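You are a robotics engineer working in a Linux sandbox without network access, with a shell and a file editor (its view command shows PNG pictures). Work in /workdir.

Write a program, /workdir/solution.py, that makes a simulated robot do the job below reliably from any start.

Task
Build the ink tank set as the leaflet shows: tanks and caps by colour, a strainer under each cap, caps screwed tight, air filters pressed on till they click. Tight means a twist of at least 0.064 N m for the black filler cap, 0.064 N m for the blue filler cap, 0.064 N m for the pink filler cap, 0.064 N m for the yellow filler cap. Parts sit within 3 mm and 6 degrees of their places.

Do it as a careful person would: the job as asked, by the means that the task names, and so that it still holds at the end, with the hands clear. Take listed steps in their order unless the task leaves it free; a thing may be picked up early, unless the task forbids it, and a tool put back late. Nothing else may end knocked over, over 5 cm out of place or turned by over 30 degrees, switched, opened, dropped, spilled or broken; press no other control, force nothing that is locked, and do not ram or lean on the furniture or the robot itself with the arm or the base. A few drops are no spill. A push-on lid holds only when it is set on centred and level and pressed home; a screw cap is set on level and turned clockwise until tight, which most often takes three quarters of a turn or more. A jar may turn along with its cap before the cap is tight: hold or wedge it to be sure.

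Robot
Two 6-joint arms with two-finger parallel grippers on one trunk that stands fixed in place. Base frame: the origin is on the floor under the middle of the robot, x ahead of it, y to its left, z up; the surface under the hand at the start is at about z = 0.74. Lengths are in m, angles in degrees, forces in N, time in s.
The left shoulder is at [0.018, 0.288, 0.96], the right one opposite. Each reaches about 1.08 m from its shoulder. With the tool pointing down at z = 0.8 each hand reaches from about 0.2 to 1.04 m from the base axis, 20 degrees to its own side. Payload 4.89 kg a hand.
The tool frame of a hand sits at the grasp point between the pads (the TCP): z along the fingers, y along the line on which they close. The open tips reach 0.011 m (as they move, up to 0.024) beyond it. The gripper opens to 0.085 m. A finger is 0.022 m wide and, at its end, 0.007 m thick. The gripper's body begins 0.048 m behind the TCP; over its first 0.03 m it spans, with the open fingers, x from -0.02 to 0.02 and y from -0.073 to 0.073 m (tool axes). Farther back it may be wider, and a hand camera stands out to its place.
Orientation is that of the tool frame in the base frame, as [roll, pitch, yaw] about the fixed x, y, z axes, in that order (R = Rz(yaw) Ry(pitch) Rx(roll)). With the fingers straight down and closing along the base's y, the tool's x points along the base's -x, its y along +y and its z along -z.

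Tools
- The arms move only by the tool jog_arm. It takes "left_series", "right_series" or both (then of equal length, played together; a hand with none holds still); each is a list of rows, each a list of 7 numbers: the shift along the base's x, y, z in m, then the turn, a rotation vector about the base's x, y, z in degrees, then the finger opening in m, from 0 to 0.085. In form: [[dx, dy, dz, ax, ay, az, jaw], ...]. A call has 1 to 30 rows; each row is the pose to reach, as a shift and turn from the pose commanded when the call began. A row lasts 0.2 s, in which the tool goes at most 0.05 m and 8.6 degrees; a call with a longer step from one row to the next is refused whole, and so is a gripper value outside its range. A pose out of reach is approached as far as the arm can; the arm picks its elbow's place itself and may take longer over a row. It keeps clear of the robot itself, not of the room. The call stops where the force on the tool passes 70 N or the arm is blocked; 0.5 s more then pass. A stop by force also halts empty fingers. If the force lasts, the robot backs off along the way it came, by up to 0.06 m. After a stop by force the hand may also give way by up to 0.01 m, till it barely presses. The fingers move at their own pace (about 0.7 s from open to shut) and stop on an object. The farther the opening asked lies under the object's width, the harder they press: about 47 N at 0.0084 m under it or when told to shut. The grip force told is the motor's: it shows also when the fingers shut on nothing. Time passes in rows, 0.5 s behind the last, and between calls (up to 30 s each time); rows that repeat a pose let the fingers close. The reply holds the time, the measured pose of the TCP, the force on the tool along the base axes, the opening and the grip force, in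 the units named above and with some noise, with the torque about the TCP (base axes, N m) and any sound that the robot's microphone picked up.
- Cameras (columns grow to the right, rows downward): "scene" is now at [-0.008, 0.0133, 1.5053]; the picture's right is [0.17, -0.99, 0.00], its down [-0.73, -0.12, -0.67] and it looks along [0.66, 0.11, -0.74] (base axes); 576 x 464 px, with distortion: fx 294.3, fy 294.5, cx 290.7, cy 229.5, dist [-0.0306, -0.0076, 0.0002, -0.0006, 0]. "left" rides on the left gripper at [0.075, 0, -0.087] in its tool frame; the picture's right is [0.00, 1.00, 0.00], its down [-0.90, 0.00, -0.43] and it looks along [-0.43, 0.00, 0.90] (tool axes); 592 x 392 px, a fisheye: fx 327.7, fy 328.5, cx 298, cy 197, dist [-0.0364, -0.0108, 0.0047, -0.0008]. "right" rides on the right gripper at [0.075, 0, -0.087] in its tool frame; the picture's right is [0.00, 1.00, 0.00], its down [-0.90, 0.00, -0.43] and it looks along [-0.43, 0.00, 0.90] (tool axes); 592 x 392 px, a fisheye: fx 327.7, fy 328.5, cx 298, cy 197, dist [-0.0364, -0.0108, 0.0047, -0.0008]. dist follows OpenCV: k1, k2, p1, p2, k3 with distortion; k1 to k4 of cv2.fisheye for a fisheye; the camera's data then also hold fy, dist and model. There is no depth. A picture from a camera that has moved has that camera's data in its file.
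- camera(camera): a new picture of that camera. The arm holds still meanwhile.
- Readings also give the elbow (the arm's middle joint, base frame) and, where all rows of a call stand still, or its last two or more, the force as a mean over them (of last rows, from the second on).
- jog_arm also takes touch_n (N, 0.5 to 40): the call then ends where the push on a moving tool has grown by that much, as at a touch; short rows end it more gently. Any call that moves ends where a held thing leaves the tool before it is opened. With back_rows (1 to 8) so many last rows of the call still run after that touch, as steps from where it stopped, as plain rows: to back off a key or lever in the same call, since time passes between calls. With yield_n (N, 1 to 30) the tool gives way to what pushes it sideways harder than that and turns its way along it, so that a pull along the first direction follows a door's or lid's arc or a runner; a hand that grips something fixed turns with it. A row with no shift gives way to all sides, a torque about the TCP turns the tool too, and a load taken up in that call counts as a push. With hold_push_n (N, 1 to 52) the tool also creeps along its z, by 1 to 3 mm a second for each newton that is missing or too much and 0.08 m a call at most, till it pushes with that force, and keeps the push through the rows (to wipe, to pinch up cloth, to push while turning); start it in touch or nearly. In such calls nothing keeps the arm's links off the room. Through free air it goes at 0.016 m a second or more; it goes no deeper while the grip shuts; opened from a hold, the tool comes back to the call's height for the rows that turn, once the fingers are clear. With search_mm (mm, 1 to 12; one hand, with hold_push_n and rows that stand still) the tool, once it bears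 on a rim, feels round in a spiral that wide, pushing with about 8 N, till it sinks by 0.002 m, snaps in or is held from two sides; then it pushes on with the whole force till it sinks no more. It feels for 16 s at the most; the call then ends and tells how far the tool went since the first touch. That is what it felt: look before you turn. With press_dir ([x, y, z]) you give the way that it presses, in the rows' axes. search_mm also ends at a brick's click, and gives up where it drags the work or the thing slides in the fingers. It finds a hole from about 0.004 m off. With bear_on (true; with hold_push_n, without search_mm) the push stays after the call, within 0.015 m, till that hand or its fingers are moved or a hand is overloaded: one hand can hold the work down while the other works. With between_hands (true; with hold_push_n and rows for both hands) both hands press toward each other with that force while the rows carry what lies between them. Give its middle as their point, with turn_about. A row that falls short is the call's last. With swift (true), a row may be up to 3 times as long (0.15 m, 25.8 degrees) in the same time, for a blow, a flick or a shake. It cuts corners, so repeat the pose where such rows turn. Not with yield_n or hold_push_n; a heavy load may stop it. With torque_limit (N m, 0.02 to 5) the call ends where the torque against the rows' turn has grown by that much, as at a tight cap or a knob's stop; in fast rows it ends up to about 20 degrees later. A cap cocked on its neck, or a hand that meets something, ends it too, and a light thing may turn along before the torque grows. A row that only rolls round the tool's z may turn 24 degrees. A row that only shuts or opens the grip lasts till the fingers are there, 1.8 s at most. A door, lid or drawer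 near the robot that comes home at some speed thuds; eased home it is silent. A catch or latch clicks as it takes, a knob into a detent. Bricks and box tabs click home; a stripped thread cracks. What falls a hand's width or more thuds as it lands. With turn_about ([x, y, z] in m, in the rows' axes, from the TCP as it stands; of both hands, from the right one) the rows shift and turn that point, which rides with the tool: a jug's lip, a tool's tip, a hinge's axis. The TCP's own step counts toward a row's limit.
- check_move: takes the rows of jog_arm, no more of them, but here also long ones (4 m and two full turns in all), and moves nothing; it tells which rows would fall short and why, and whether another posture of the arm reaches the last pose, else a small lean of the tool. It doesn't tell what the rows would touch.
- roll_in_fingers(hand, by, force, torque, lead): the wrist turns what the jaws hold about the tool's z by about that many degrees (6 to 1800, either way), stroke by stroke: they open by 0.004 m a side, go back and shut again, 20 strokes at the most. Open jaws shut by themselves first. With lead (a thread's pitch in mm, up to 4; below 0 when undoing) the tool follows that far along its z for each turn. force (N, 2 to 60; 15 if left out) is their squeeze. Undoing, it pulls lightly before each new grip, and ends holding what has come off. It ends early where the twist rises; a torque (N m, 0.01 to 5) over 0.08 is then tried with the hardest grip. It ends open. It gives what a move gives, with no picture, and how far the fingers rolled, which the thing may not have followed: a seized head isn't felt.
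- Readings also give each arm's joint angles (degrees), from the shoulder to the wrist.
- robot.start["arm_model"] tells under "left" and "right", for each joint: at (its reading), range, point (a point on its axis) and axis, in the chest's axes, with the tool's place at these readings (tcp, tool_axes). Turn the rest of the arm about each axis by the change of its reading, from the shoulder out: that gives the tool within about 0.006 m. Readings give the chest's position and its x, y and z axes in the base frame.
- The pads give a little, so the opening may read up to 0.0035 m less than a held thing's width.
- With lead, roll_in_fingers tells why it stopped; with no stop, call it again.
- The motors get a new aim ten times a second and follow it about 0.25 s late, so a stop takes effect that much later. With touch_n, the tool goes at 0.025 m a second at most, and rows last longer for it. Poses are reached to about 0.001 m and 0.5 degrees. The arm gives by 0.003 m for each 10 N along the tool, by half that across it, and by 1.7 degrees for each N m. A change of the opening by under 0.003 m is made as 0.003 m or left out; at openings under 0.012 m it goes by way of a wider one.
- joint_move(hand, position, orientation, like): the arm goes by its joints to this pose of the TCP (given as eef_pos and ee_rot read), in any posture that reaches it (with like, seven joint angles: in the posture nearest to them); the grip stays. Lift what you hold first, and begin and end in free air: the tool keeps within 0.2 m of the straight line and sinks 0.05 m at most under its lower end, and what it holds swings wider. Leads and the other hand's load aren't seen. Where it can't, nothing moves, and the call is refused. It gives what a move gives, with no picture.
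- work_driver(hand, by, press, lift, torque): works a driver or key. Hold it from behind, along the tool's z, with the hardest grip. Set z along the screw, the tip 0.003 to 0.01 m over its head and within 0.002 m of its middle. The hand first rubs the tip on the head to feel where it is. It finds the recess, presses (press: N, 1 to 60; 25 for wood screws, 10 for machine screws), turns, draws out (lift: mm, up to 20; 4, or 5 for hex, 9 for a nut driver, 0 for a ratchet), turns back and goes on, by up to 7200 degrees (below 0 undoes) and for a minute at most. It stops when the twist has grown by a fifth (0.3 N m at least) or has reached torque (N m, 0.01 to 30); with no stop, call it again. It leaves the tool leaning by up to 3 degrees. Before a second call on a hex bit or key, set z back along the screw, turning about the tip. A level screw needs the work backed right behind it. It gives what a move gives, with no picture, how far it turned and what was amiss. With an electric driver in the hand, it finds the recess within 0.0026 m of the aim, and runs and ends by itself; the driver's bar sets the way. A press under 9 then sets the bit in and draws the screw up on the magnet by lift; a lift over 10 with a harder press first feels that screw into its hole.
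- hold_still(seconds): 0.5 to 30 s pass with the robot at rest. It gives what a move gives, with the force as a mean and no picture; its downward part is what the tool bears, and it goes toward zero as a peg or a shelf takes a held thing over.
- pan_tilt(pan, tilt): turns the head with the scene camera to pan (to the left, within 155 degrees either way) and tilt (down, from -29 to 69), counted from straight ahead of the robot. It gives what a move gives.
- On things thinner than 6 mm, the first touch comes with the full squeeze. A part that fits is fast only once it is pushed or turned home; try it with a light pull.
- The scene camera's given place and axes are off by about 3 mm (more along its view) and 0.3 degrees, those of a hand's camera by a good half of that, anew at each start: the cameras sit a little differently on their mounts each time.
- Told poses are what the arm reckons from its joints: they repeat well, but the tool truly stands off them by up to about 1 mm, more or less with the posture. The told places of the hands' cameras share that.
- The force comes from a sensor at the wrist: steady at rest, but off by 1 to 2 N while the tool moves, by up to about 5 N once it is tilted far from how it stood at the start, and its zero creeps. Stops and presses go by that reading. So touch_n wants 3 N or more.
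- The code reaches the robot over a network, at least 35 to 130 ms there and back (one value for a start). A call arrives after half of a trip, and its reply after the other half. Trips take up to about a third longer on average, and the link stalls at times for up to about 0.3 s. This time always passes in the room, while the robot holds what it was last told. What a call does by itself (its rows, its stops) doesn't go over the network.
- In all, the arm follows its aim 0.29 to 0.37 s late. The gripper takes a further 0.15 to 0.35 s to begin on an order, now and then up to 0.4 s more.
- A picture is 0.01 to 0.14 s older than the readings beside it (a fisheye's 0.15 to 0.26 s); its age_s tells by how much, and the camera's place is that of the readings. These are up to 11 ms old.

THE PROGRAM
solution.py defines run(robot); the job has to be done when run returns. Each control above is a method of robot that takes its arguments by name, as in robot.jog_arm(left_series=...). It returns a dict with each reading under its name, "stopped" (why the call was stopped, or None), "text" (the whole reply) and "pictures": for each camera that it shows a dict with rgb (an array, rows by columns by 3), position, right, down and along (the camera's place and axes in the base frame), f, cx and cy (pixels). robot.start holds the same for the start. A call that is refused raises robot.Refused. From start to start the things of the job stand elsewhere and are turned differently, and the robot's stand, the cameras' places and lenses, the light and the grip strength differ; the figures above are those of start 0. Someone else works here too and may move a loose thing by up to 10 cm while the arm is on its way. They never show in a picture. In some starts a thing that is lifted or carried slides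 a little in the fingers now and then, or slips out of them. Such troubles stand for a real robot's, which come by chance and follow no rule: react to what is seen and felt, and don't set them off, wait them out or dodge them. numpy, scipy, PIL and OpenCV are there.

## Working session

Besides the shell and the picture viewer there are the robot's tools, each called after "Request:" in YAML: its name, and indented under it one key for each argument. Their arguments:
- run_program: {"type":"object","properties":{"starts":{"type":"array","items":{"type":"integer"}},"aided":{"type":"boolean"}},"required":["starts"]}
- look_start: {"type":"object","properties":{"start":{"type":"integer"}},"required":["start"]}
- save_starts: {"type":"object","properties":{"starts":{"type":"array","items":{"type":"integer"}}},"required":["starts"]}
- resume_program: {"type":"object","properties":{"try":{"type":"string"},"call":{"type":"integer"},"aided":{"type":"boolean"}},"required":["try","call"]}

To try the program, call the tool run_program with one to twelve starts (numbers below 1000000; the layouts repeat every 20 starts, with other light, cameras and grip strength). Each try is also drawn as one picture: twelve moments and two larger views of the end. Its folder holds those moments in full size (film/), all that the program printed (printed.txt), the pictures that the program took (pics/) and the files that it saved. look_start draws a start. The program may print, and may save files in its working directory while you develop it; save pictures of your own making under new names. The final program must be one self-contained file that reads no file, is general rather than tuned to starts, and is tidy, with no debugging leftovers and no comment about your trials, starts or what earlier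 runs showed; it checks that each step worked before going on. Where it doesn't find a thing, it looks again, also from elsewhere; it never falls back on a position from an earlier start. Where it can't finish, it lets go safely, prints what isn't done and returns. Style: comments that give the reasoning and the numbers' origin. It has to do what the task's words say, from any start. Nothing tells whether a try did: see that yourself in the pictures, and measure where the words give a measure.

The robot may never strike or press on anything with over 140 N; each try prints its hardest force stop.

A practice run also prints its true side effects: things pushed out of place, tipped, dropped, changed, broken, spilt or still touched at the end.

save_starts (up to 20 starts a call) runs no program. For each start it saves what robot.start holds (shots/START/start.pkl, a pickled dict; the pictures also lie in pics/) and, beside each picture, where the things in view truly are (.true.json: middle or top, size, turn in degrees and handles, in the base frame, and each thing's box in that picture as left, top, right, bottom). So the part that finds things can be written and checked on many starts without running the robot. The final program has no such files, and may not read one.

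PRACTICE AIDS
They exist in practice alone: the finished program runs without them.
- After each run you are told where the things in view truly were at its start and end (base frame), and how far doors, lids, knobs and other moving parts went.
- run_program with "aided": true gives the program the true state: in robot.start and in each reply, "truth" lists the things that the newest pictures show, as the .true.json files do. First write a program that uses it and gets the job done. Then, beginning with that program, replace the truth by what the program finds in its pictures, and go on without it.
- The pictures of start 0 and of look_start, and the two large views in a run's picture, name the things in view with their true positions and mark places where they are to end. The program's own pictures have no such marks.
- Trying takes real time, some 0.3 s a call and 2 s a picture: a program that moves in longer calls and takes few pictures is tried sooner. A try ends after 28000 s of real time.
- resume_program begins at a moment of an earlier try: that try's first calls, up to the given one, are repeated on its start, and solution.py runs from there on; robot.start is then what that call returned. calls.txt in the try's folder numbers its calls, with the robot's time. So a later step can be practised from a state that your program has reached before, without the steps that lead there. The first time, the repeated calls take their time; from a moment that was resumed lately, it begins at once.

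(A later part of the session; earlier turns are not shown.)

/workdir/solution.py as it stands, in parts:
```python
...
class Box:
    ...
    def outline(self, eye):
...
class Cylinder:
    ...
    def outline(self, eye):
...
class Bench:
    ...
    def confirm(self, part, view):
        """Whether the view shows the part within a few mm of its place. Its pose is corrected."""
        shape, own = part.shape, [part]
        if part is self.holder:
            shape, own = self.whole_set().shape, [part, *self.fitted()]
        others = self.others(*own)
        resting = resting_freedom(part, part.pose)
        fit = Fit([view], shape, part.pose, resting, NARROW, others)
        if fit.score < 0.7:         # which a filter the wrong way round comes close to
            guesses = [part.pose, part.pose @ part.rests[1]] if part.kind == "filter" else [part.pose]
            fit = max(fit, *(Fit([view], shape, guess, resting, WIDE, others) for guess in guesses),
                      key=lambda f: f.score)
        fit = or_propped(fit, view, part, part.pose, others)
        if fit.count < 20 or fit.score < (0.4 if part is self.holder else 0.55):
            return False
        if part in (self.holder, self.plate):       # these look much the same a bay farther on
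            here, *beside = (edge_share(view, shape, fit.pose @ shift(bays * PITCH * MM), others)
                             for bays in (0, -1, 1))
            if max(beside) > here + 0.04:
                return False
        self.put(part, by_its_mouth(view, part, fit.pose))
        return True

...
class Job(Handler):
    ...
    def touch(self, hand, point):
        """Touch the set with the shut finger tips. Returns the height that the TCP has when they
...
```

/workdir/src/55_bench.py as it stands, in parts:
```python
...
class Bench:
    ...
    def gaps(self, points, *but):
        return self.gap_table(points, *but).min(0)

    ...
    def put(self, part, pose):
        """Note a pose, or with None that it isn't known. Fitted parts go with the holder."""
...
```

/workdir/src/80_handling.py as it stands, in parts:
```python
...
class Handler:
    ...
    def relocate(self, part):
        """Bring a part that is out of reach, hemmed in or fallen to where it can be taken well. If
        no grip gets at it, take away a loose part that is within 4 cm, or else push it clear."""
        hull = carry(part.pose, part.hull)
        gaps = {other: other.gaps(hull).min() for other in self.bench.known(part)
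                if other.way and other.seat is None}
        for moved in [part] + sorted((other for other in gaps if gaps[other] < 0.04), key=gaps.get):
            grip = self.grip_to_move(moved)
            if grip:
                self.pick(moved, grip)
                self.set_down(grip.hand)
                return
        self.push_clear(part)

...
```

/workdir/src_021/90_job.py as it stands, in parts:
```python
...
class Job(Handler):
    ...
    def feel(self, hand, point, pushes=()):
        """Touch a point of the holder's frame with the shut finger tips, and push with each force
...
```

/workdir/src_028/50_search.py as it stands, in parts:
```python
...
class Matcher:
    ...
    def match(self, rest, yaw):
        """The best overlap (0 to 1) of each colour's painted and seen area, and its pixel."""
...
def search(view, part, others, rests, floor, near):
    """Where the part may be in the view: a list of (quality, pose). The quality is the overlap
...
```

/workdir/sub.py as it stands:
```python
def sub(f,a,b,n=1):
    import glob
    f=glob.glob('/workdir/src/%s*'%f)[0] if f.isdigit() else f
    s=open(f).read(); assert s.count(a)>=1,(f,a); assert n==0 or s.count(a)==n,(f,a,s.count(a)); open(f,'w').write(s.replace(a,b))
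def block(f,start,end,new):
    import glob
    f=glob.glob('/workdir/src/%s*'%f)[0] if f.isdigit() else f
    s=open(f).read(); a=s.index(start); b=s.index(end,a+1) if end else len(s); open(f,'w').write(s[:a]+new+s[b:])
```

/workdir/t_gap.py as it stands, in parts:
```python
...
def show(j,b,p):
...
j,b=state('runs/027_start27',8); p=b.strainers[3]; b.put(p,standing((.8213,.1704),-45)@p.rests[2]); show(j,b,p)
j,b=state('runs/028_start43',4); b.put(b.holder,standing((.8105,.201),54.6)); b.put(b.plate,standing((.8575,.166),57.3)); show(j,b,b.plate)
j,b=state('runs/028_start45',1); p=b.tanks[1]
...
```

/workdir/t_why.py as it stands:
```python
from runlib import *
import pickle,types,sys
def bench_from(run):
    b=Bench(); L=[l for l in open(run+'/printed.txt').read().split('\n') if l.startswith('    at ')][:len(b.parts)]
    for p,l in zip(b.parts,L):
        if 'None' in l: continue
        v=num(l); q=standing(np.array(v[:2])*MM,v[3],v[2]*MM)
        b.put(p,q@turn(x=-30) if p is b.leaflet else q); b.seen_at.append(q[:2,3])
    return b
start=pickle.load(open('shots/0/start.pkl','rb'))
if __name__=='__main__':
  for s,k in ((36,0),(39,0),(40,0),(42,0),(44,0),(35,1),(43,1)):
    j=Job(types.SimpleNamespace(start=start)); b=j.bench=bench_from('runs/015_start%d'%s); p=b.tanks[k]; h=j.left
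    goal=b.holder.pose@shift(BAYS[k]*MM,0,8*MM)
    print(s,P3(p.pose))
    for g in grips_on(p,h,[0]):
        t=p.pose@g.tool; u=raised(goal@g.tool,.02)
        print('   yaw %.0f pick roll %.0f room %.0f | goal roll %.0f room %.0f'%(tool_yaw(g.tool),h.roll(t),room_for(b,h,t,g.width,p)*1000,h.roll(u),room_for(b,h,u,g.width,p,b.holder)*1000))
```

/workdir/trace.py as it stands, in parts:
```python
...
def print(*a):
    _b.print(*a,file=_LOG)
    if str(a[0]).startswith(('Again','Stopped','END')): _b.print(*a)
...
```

```bash
cd /workdir && python3 - <<'E'
from sub import *
sub('80','''no grip gets at it, take away a loose part that is within 4 cm, or else push it clear."""''',
'''no grip gets at it, take away a loose part that is near (4 to 6 cm), or else push it clear."""''')
sub('80','''        for moved in [part] + sorted((other for other in gaps if gaps[other] < 0.04), key=gaps.get):
''','''        near = [other for other in gaps if gaps[other] < 0.033 + part.radius / 4]
        for moved in [part] + sorted(near, key=gaps.get):
''')
sub('t_gap.py',"show(j,b,b.plate)","b.put(b.caps[0],None); show(j,b,b.plate)")
E
export OMP_NUM_THREADS=1 OPENBLAS_NUM_THREADS=1; python3 t_gap.py | sed -n 7,16p; python3 summ.py runs/028_start{27,32,33,35,36,38,40,42,44} | cut -c1-420; sed -n 600,650p runs/028_start41/log.txt | grep -v or_propped | cut -c1-190
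```

```text
cover plate (857.5 166.0 740.0) yaw 57.30 lean 0.00
{'leaflet': np.float64(-0.4), 'holder': np.float64(-5.0), 'yellow tank': np.float64(3.5), 'pink tank': np.float64(5.0), 'blue tank': np.float64(6.9), 'black tank': np.float64(8.6)}
[(np.float64(-13.2), 'right', -123, 50), (np.float64(-13.2), 'right', -123, 45), (np.float64(-13.2), 'left', -123, 50), (np.float64(-13.2), 'left', -123, 45)]
[(-120, 160)] 0.1188666820526123
[-0.08 -0.14  0.  ] left 0 -30 0
[-0.08 -0.14  0.  ] left 1 -30 0
blue tank (895.7 57.6 783.2) yaw -139.53 lean 110.06
{'leaflet': np.float64(3.9), 'holder': np.float64(0.3)}
[(-inf, 'right', 65, 56), (-inf, 'right', 65, 56), (-inf, 'right', 65, 56), (-inf, 'right', 65, 51)]
[(110, 110), (100, 100)] 0.05639505386352539
== runs/028_start27 END real 2807 cpu 116 calls 623
 tan:0 tan:0 tan:0 tan:0 pla:0
  strainer 0 t268 p0: L247 SLIDE (-0.6 0.1 44.9) [ 0.1 -0.1 -0. ]
 str:0 str:0
  strainer 3 t358 p0: L325 relocate; L363 INJECT ('strainer', 4, 'carry', 0.9896609248701624) strainer (762.5 153.7 868.1) y-88.8 l0.1; L364 heard thud; L366 !the strainer slipped out of the fingers; L377 find; L393 relocate; L418 relocate; L452 SLIDE (-13.0 -0.6 39.8) [  54.3   -0.1 -171.5]
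  black cap 0 t544 p0: L521 SLIDE (0.2 0.2 32.6) [-0.   0.9  0.1]
 cap:0
  pink cap 2 t711 p0: L641 INJECT ('cap', 3, 'carry', 0.9265279822291643) pink cap (711.2 147.2 868.5) y-88.6 l0.2; L642 heard thud; L644 !the pink cap slipped out of the fingers; L655 find; L674 relocate; L698 relocate
 cap:0 fil:0 fil:0
  air filter 2 t1102 p0: L936 !the air filter slipped out of the fingers; L954 INJECT ('filter', 4, 'carry', 0.5874630693452325) air filter (694.4 40.4 812.1) y-73.9 l0.4; L957 !the air filter slipped out of the fingers; L961 find
  air filter 3 t1196 p0: L1036 find; L1061 relocate

== runs/028_start32 END real 2877 cpu 171 calls 630

  black tank 0 t27 p0: L87 SLIDE (0.6 0.5 72.1) [  0.5   0.3 179.9]
 tan:0 tan:0
  yellow tank 3 t174 p0: L177 INJECT ('tank', 4, 'near', 0.6881742498505048) yellow tank (634.4 91.6 861.4) y-89.0 l0.1; L180 !the yellow tank slipped out of the fingers; L184 find; L290 relocate; L324 SLIDE (-36.1 -3.0 59.9) [  78.9    0.7 -161.8]
  cover plate t332 p0: L378 INJECT ('plate', 1, 'carry', 0.8943776632563584) cover plate (564.8 128.7 855.0) y-88.9 l0.2; L379 heard thud; L381 !the cover plate slipped out of the fingers; L385 find; L402 relocate; L435 SLIDE (-2.4 -2.7 40.7) [-0.   2.9  0.1]; L441 relocate; L469 !the air filter isn't where it was; ...4 more; L491 push_clear; L498 find
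 str:0 str:0
  strainer 2 t611 p0: L612 relocate; L642 !the strainer slipped out of the fingers; L646 relocate
  strainer 3 t719 p0: L716 find; L745 !the strainer isn't where it was; L749 relocate; L781 relocate; L814 SLIDE (-12.8 -2.6 40.0) [  57.4   -7.2 -155.5]
  black cap 0 t851 p0: L882 SLIDE (0.3 0.1 32.0) [0. 1. 0.]
 cap:0 cap:0 cap:0
  air filter 0 t1175 p0: L1131 !the air filter isn't where it was; L1155 INJECT ('filter', 1, 'near', 0.8227166065006725) air filter (651.8 207.9 839.6) y1.0 l0.2; L1158 !the air filter slipped out of the fingers
 fil:0 fil:0 fil:0
== runs/028_start33 END real 2740 cpu 110 calls 640
 tan:0 tan:0 tan:0 tan:0
  cover plate t218 p0: L201 INJECT ('plate', 1, 'carry', 0.7413513291902578) cover plate (718.9 264.1 855.2) y112.2 l0.2; L204 !the cover plate slipped out of the fingers; L208 find; L218 relocate
 str:0 str:0
  strainer 2 t403 p0: L361 INJECT ('strainer', 3, 'carry', 0.529658182897749) strainer (718.2 101.4 796.6) y-26.9 l0.1; L364 !the strainer slipped out of the fingers; L368 relocate
  strainer 3 t499 p0: L432 find; L450 relocate; L492 SLIDE (-16.6 0.3 47.7) [-50.   -0.2 172.8]; L510 !the strainer isn't where it was; L514 relocate; L539 relocate
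 cap:0 cap:0 cap:0 cap:0 fil:0
  air filter 1 t1036 p0: L890 INJECT ('filter', 2, 'carry', 0.46758714163952064) air filter (514.4 112.7 783.2) y-27.4 l0.3; L893 !the air filter slipped out of the fingers
 fil:0
  air filter 3 t1140 p0: L973 find; L997 relocate

== runs/028_start35 END real 2590 cpu 111 calls 571
 tan:0 tan:0 tan:0 tan:0
  cover plate t210 p0: L195 INJECT ('plate', 1, 'peck', 0.7391352142731111) cover plate (724.6 183.5 824.0) y-169.4 l0.0; L198 !the cover plate slipped out of the fingers
 str:0
  strainer 1 t299 p0: L290 SLIDE (-0.1 0.5 44.3) [-0.1  0.4  0.1]
  strainer 2 t330 p0: L305 relocate; L353 INJECT ('strainer', 4, 'carry', 0.7314001039932564) strainer (694.5 154.8 852.9) y-72.1 l0.2; L356 !the strainer slipped out of the fingers; L360 relocate
  strainer 3 t468 p0: L424 find; L458 relocate; L493 SLIDE (-20.2 -0.0 10.1) [166.6   0.  -68. ]; L499 relocate
 cap:0 cap:0 cap:0 cap:0 fil:0 fil:0
  air filter 2 t1019 p0: L902 INJECT ('filter', 3, 'peck', 0.6616118378672182) air filter (702.8 160.3 830.6) y-79.6 l0.2; L922 SLIDE (0.2 0.4 38.1) [-0.1 -1.  -0. ]
  air filter 3 t1063 p0: L941 relocate

== runs/028_start36 END real 2957 cpu 122 calls 657
 tan:0 tan:0 tan:0
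  yellow tank 3 t189 p0: L158 INJECT ('tank', 4, 'carry', 0.2407972463479653) yellow tank (706.6 381.6 786.8) y65.6 l0.2; L161 !the yellow tank slipped out of the fingers; L165 find; L203 relocate
 pla:0 str:0 str:0
  strainer 2 t419 p0: L358 relocate
  strainer 3 t493 p0: L414 relocate; L460 INJECT ('strainer', 4, 'near', 0.18446587363712108) strainer (697.2 174.9 856.8) y-90.7 l0.3; L463 !the strainer slipped out of the fingers
 cap:0
  blue cap 1 t655 p0: L540 relocate
  pink cap 2 t782 p0: L637 INJECT ('cap', 4, 'carry', 0.7911274641735788) pink cap (645.9 160.4 866.4) y-90.8 l0.1; L638 heard thud; L640 !the pink cap slipped out of the fingers; L650 find; L666 relocate; L694 relocate
 cap:0 fil:0 fil:0
  air filter 2 t1164 p0: L935 !the air filter slipped out of the fingers; L939 relocate; L997 SLIDE (-0.1 0.4 33.0) [-0.2 -1.9  0.4]
  air filter 3 t1274 p0: L1022 find; L1051 relocate; L1074 relocate; L1127 SLIDE (0.8 0.3 32.5) [ 0.2 -0.4 -0. ]

== runs/028_start38 END real 2582 cpu 108 calls 560
 tan:0
  blue tank 1 t104 p0: L116 SLIDE (0.1 0.7 69.3) [0.1 0.3 0.1]
  pink tank 2 t140 p0: L161 SLIDE (-0.0 0.4 72.2) [ 0.3 -0.1  0. ]
  yellow tank 3 t179 p0: L206 SLIDE (-0.1 0.6 69.9) [ 0.1 -0.1  0.1]
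 pla:0 str:0
  strainer 1 t302 p0: L308 INJECT ('strainer', 2, 'carry', 0.8853988887910519) strainer (588.4 136.4 868.4) y72.5 l0.2; L309 heard thud; L311 !the strainer slipped out of the fingers
  strainer 2 t360 p0: L351 relocate; L384 SLIDE (-0.7 -0.3 46.4) [-0.1 -0.5  0.1]
  strainer 3 t436 p0: L421 find; L439 relocate; L480 SLIDE (6.2 0.5 20.1) [106.2  80.5  57.6]; L486 relocate; L525 SLIDE (12.5 0.4 39.5) [ 36.1  27.7 100.1]
  black cap 0 t559 p0: L577 INJECT ('cap', 1, 'carry', 0.24366674546551836) black cap (478.7 28.2 780.9) y-21.4 l0.5; L580 !the black cap slipped out of the fingers; L584 find; L625 relocate
 cap:0 cap:0 cap:0 fil:0 fil:0 fil:0
  air filter 3 t1130 p0: L1040 INJECT ('filter', 4, 'near', 0.6695001271263225) air filter (693.4 122.3 844.1) y72.4 l0.2; L1043 !the air filter slipped out of the fingers

== runs/028_start40 END real 2861 cpu 150 calls 633

  black tank 0 t27 p0: L70 !the black tank slipped out of the fingers; L74 find; L120 INJECT ('tank', 2, 'carry', 0.18133557819495894) black tank (707.2 477.0 786.4) y61.8 l0.2; L123 !the black tank slipped out of the fingers; L127 find
 tan:0 tan:0 tan:0
  cover plate t275 p0: L288 heard thud; L289 !the cover plate slipped out of the fingers; L293 find; L303 relocate; L326 relocate; L350 relocate; L351 push_clear; L359 find
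 str:0 str:0 str:0 str:0
  black cap 0 t589 p0: L547 INJECT ('cap', 1, 'carry', 0.2551501739209485) black cap (624.8 -6.0 781.4) y-16.4 l0.4; L550 !the black cap slipped out of the fingers; L554 find
 cap:0 cap:0 cap:0 fil:0
  air filter 1 t982 p0: L887 INJECT ('filter', 2, 'carry', 0.010135282439860616) air filter (787.6 67.6 784.2) y30.0 l0.1; L890 !the air filter slipped out of the fingers
  air filter 2 t1045 p0: L935 relocate
  air filter 3 t1126 p0: L999 find; L1026 relocate; L1027 push_clear; L1033 find; L1056 relocate; L1088 SLIDE (12.0 -0.6 29.7) [ 0.  58.5  0.2]; L1094 relocate

== runs/028_start42 END real 2518 cpu 99 calls 544
 tan:0 tan:0
  pink tank 2 t140 p0: L128 INJECT ('tank', 3, 'carry', 0.4859056995598898) pink tank (482.6 365.0 787.1) y-129.7 l0.0; L131 !the pink tank slipped out of the fingers; L135 find; L172 relocate
 tan:0
  cover plate t290 p0: L277 INJECT ('plate', 1, 'peck', 0.2272975739076224) cover plate (608.4 153.6 838.7) y-172.1 l0.2; L280 !the cover plate slipped out of the fingers
  strainer 0 t346 p0: L325 INJECT ('strainer', 1, 'carry', 0.6496814843030947) strainer (694.0 126.5 852.9) y-67.2 l0.3; L328 !the strainer slipped out of the fingers
 str:0
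  strainer 2 t430 p0: L392 relocate
  strainer 3 t500 p0: L447 find; L464 relocate
 cap:0 cap:0 cap:0
  yellow cap 3 t834 p0: L725 SLIDE (-0.8 -0.1 33.5) [-0.1  0.7 -0.4]
 fil:0 fil:0 fil:0 fil:0
== runs/028_start44 END real 2623 cpu 98 calls 572
 tan:0
  blue tank 1 t106 p0: L117 SLIDE (-0.4 1.1 81.1) [-0.8 -0.1  0.3]
 tan:0 tan:0
  cover plate t220 p0: L206 INJECT ('plate', 1, 'carry', 0.16348742934835292) cover plate (703.0 416.2 781.0) y-93.8 l0.2; L209 !the cover plate slipped out of the fingers; L213 find; L240 !the cover plate slipped out of the fingers; L244 find
 str:0 str:0
  strainer 2 t400 p0: L363 relocate
  strainer 3 t480 p0: L418 relocate
  black cap 0 t560 p0: L504 SLIDE (0.0 0.3 34.5) [0.1 0.4 0. ]
  blue cap 1 t644 p0: L561 INJECT ('cap', 2, 'carry', 0.02606921784739613) blue cap (533.1 -257.7 780.6) y-45.0 l0.1; L564 !the blue cap slipped out of the fingers; L568 find
 cap:0 cap:0 fil:0
  air filter 1 t993 p0: L819 INJECT ('filter', 2, 'carry', 0.6681282606897788) air filter (645.9 152.0 866.5) y46.0 l0.2; L822 !the air filter slipped out of the fingers
 fil:0
  air filter 3 t1100 p0: L901 find; L918 relocate

    fit inspect 0.99/244 [ 0.43  0.28  0.23 -0.01  0.13 -0.05] (576.0 153.5 748.2) y108.2 l0.1
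    seen True
>> install ['yellow tank', 3] cpu 212
>> relocate ['yellow tank'] cpu 212
>> pick ['yellow tank', ''] cpu 212
  #134 r1119 t376 l _follow<travel<pick n8  -> (388.8 266.7 894.1) y0.5 l19.8 F[ 0.9 -0.5 -0.1] Tz-0.050 w48.0/48.0 g0 
  #135 r1122 t378 l _follow<travel<pick n7 {'touch_n': 6} -> (389.4 267.0 868.2) y0.5 l20.0 F[ 0.5 -0.2  0. ] Tz-0.020 w48.0/48.0 g0 
  #136 l cam look<pick<_pick r1124
    fit confirm<sight<pick 0.56/291 [ 2.22 -1.82 -0.05 -0.06  0.06  6.96] (387.1 268.6 740.0) y97.6 l0.0
    fit <genexpr><confirm<sight 0.44/288 [ 3.62 -1.64 -0.02 -0.02  0.02 -0.01] (386.9 270.0 740.0) y90.6 l0.0
  #137 r1126 t380 l _follow<pick<_pick n1  -> (390.9 269.6 868.6) y7.3 l19.9 F[ 0.3 -0.7  0.1] Tz-0.060 w48.0/48.0 g0 
  #138 r1131 t382 l _follow<pick<_pick n15 {'touch_n': 5} -> (391.3 269.5 833.7) y7.3 l20.0 F[ 0.7 -0.5  1.2] Tz-0.050 w48.0/48.0 g0 ['stopped in row 11 (left hand']
Again, since the left hand didn't get there: stopped in row 11 (left hand): the force on the tool changed by as much as was asked; the commanded pose now lies on the row's line, as far along
>> free_hands [] cpu 213
  #139 r1134 t384 l _follow<set_jaw<let_go n3  -> (391.2 269.5 833.7) y7.3 l20.0 F[ 0.7 -0.3  0.3] Tz-0.040 w60.0/60.0 g0 
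  #140 r1137 t386 l _follow<rise<free_hands n3  -> (391.1 269.1 889.3) y7.3 l19.9 F[ 0.4 -0.2 -0.3] Tz-0.040 w60.0/60.0 g0 
>> relocate ['yellow tank'] cpu 213
>> pick ['yellow tank', ''] cpu 213
  #141 r1140 t388 l _follow<travel<pick n2  -> (390.9 269.0 893.8) y7.8 l20.0 F[ 0.8 -0.2 -0.1] Tz-0.050 w48.0/48.0 g0 
  #142 r1144 t390 l _follow<travel<pick n7 {'touch_n': 6} -> (391.2 269.3 867.8) y7.8 l20.0 F[ 0.7 -0.1  0. ] Tz-0.020 w48.0/48.0 g0 
  #143 l cam look<pick<_pick r1146
    fit confirm<sight<pick 0.56/290 [-0.28  0.13 -0.03  0.01  0.01  0.02] (387.0 268.3 739.9) y97.6 l0.0
    fit <genexpr><confirm<sight 0.48/293 [  5.31  -1.7   -0.03  -0.13   0.12 -32.03] (388.0 274.1 739.9) y65.5 l0.2
  #144 r1148 t391 l _follow<pick<_pick n1  -> (391.2 269.3 867.9) y7.8 l20.0 F[ 0.7 -0.1 -0.4] Tz-0.040 w48.0/48.0 g0 
  #145 r1153 t394 l _follow<pick<_pick n15 {'touch_n': 5} -> (390.8 268.7 834.0) y7.8 l20.0 F[ 0.6 -0.3 -0.1] Tz-0.040 w48.0/48.0 g0 ['stopped in row 11 (left hand']
Again, since the left hand didn't get there: stopped in row 11 (left hand): the force on the tool changed by as much as was asked; the commanded pose now lies on the row's line, as far along
>> free_hands [] cpu 213
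  #146 r1156 t396 l _follow<set_jaw<let_go n3  -> (390.7 268.7 834.1) y7.8 l20.0 F[ 0.6 -0.2 -0.1] Tz-0.040 w60.0/60.0 g0 
  #147 r1158 t397 l _follow<rise<free_hands n3  -> (390.6 268.6 890.0) y7.8 l20.0 F[ 0.8 -0.1 -0.5] Tz-0.040 w60.0/60.0 g0 
>> relocate ['yellow tank'] cpu 213
>> pick ['yellow tank', ''] cpu 213
  #148 r1162 t399 l _follow<travel<pick n2  -> (390.7 268.7 894.5) y7.3 l20.0 F[ 0.5 -0.3 -0.8] Tz-0.050 w48.0/48.0 g0 
  #149 r1166 t401 l _follow<travel<pick n7 {'touch_n': 6} -> (391.0 268.6 867.9) y7.3 l20.0 F[0.7 0.1 0. ] Tz-0.010 w48.0/48.0 g0 
  #150 l cam look<pick<_pick r1167
    fit confirm<sight<pick 0.56/290 [-0.44  0.04 -0.04 -0.05  0.02  0.22] (387.0 267.8 739.9) y97.8 l0.1
    fit <genexpr><confirm<sight 0.95/282 [  7.26  -2.78   0.08   0.12   0.27 -46.12] (388.8 275.9 740.0) y51.5 l0.3
Again, since the yellow tank isn't where it was
>> free_hands [] cpu 213
  #151 r1170 t403 l _follow<set_jaw<let_go n3  -> (391.0 268.6 868.0) y7.3 l20.0 F[ 0.8  0.1 -0.2] Tz-0.010 w60.0/60.0 g0 
  #152 r1173 t404 l _follow<rise<free_hands n1  -> (390.7 268.8 889.6) y7.3 l19.9 F[ 0.5 -0.2 -0.4] Tz-0.050 w60.0/60.0 g0 
>> push_clear ['yellow tank'] cpu 213
  #153 r1177 t406 l _follow<travel<push_clear n5  -> (393.7 329.4 896.5) y20.0 l40.1 F[ 1.1 -1.5 -0.4] Tz-0.200 w0.0/0.0 g32 
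  #154 r1188 t412 l _follow<travel<push_clear n27 {'touch_n': 6} -> (393.8 329.6 767.6) y19.9 l40.1 F[ 0.4 -0.6  0. ] Tz-0.100 w0.0/0.0 g33 
  #155 r1192 t414 l _follow<push_clear<fetch n5 {'touch_n': 6} -> (400.8 312.0 767.6) y19.9 l40.1 F[ 0.4 -0.4 -0.4] Tz-0.090 w0.0/0.0 g33 
  #156 r1194 t415 l _follow<push_clear<fetch n1  -> (398.8 315.7 772.1) y19.9 l40.0 F[ 0.5 -1.2 -0.4] Tz-0.160 w0.0/0.0 g32 
  #157 r1198 t417 l _follow<rise<push_clear n5  -> (399.1 316.0 893.4) y19.9 l39.9 F[ 0.  -1.5 -0.4] Tz-0.170 w0.0/0.0 g32 
>> find ['yellow tank'] cpu 214
  #158 r1204 t420 l _follow<travel<find n8  -> (395.8 257.2 1000.6) y-4.8 l14.9 F[ 0.8 -0.1 -0.5] Tz-0.030 w85.3/85.0 g0 
  #159 l cam look<look<find r1205
```

```bash
cd /workdir && python3 - <<'E'
import glob,re,collections,numpy as np
R=collections.defaultdict(list)
for run in sorted(glob.glob('runs/02[1-8]_*')+glob.glob('runs/019_*')):
    L=open(run+'/printed.txt').read().split('\n'); part=None
    for i,l in enumerate(L):
        m=re.match(r">> pick \['([^']*)'",l)
        if m: part=m[1].split()[-1]
        if 'cam look<pick' in l and 'confirm' in L[i+1]:
            j=i+1; s=[]
            while 'confirm<sight' in L[j]: s.append(float(re.search(r' ([\d.]+)/\d+',L[j])[1])); j+=1
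            lean=float(L[i+1].split(' l')[-1])
            R[part,lean>20].append(max(s))
            if part=='tank' and 0.5<max(s)<0.75: print(run,l[:10],s,lean,[x[:50] for x in L[j:j+8] if x.startswith('Again')])
for k,a in sorted(R.items()): a=np.array(a); b=a[a>.5]; print(k,len(a),len(b),np.percentile(b,[0,2,10,50]))
E
```

```text
runs/026_start21   #81 r ca [0.7, 0.7] 0.1 []
runs/027_start30   #112 l c [0.59, 0.58, 0.74] 89.9 []
runs/027_start32   #97 l ca [0.7, 0.7, 0.68] 90.1 []
runs/028_start41   #136 l c [0.56, 0.44, 0.53] 0.0 ["Again, since the left hand didn't get there: stopp"]
runs/028_start42   #78 l ca [0.71] 89.9 []
('cap', False) 259 248 [0.65   0.7094 0.797  0.98  ]
('cap', True) 13 13 [0.62   0.6416 0.71   0.87  ]
('filter', False) 221 214 [0.76   0.8126 0.94   0.99  ]
('filter', True) 20 17 [0.6    0.6288 0.774  0.97  ]
('plate', False) 192 192 [0.68   0.7728 0.851  0.93  ]
('strainer', False) 302 289 [0.54   0.6052 0.85   0.94  ]
('strainer', True) 36 34 [0.52 0.52 0.58 0.76]
('tank', False) 260 260 [0.56   0.8536 0.94   0.98  ]
('tank', True) 20 18 [0.7    0.7034 0.731  0.835 ]
```

```bash
cd /workdir && python3 - <<'E'
from sub import *
sub('55','''        if fit.count < 20 or fit.score < (0.4 if part is self.holder else 0.55):
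''','''        # Much of the holder is black on black, and a tank fits by half even if it is turned wrong.
        if fit.count < 20 or fit.score < {"holder": 0.4, "tank": 0.65}.get(part.kind, 0.55):
''')
s=open('src/10_geometry.py').read()
open('src/10_geometry.py','w').write('''"""Builds the ink tank set: tanks, cover plate, strainers, caps and air filters, in that order.

The hand cameras picture the table, and each thing is found by its colours and located by fitting
its outline. A part is looked at again from close by, taken from above, measured in the fingers
and lowered into its place by feel. Each step is checked by sight or touch. What has been moved,
has slipped out or has fallen over is found anew, stood up if need be, and fitted again.
"""
'''+s)
E
rm -rf src_029; cp -r src src_029; ./mk.sh; python3 -m py_compile solution.py; tail -3 solution.py; grep -c INJECT solution.py; awk 'length>104{print FILENAME": "FNR": "length}' src/*.py
```

```text
2076 solution.py
    t0=_time.time()
    try: _r0(robot)
    finally: print('END real %.0f cpu %.0f calls %d'%(_time.time()-t0,_time.process_time(),_N[0]))
0
src/90_job.py: 229: 105
```

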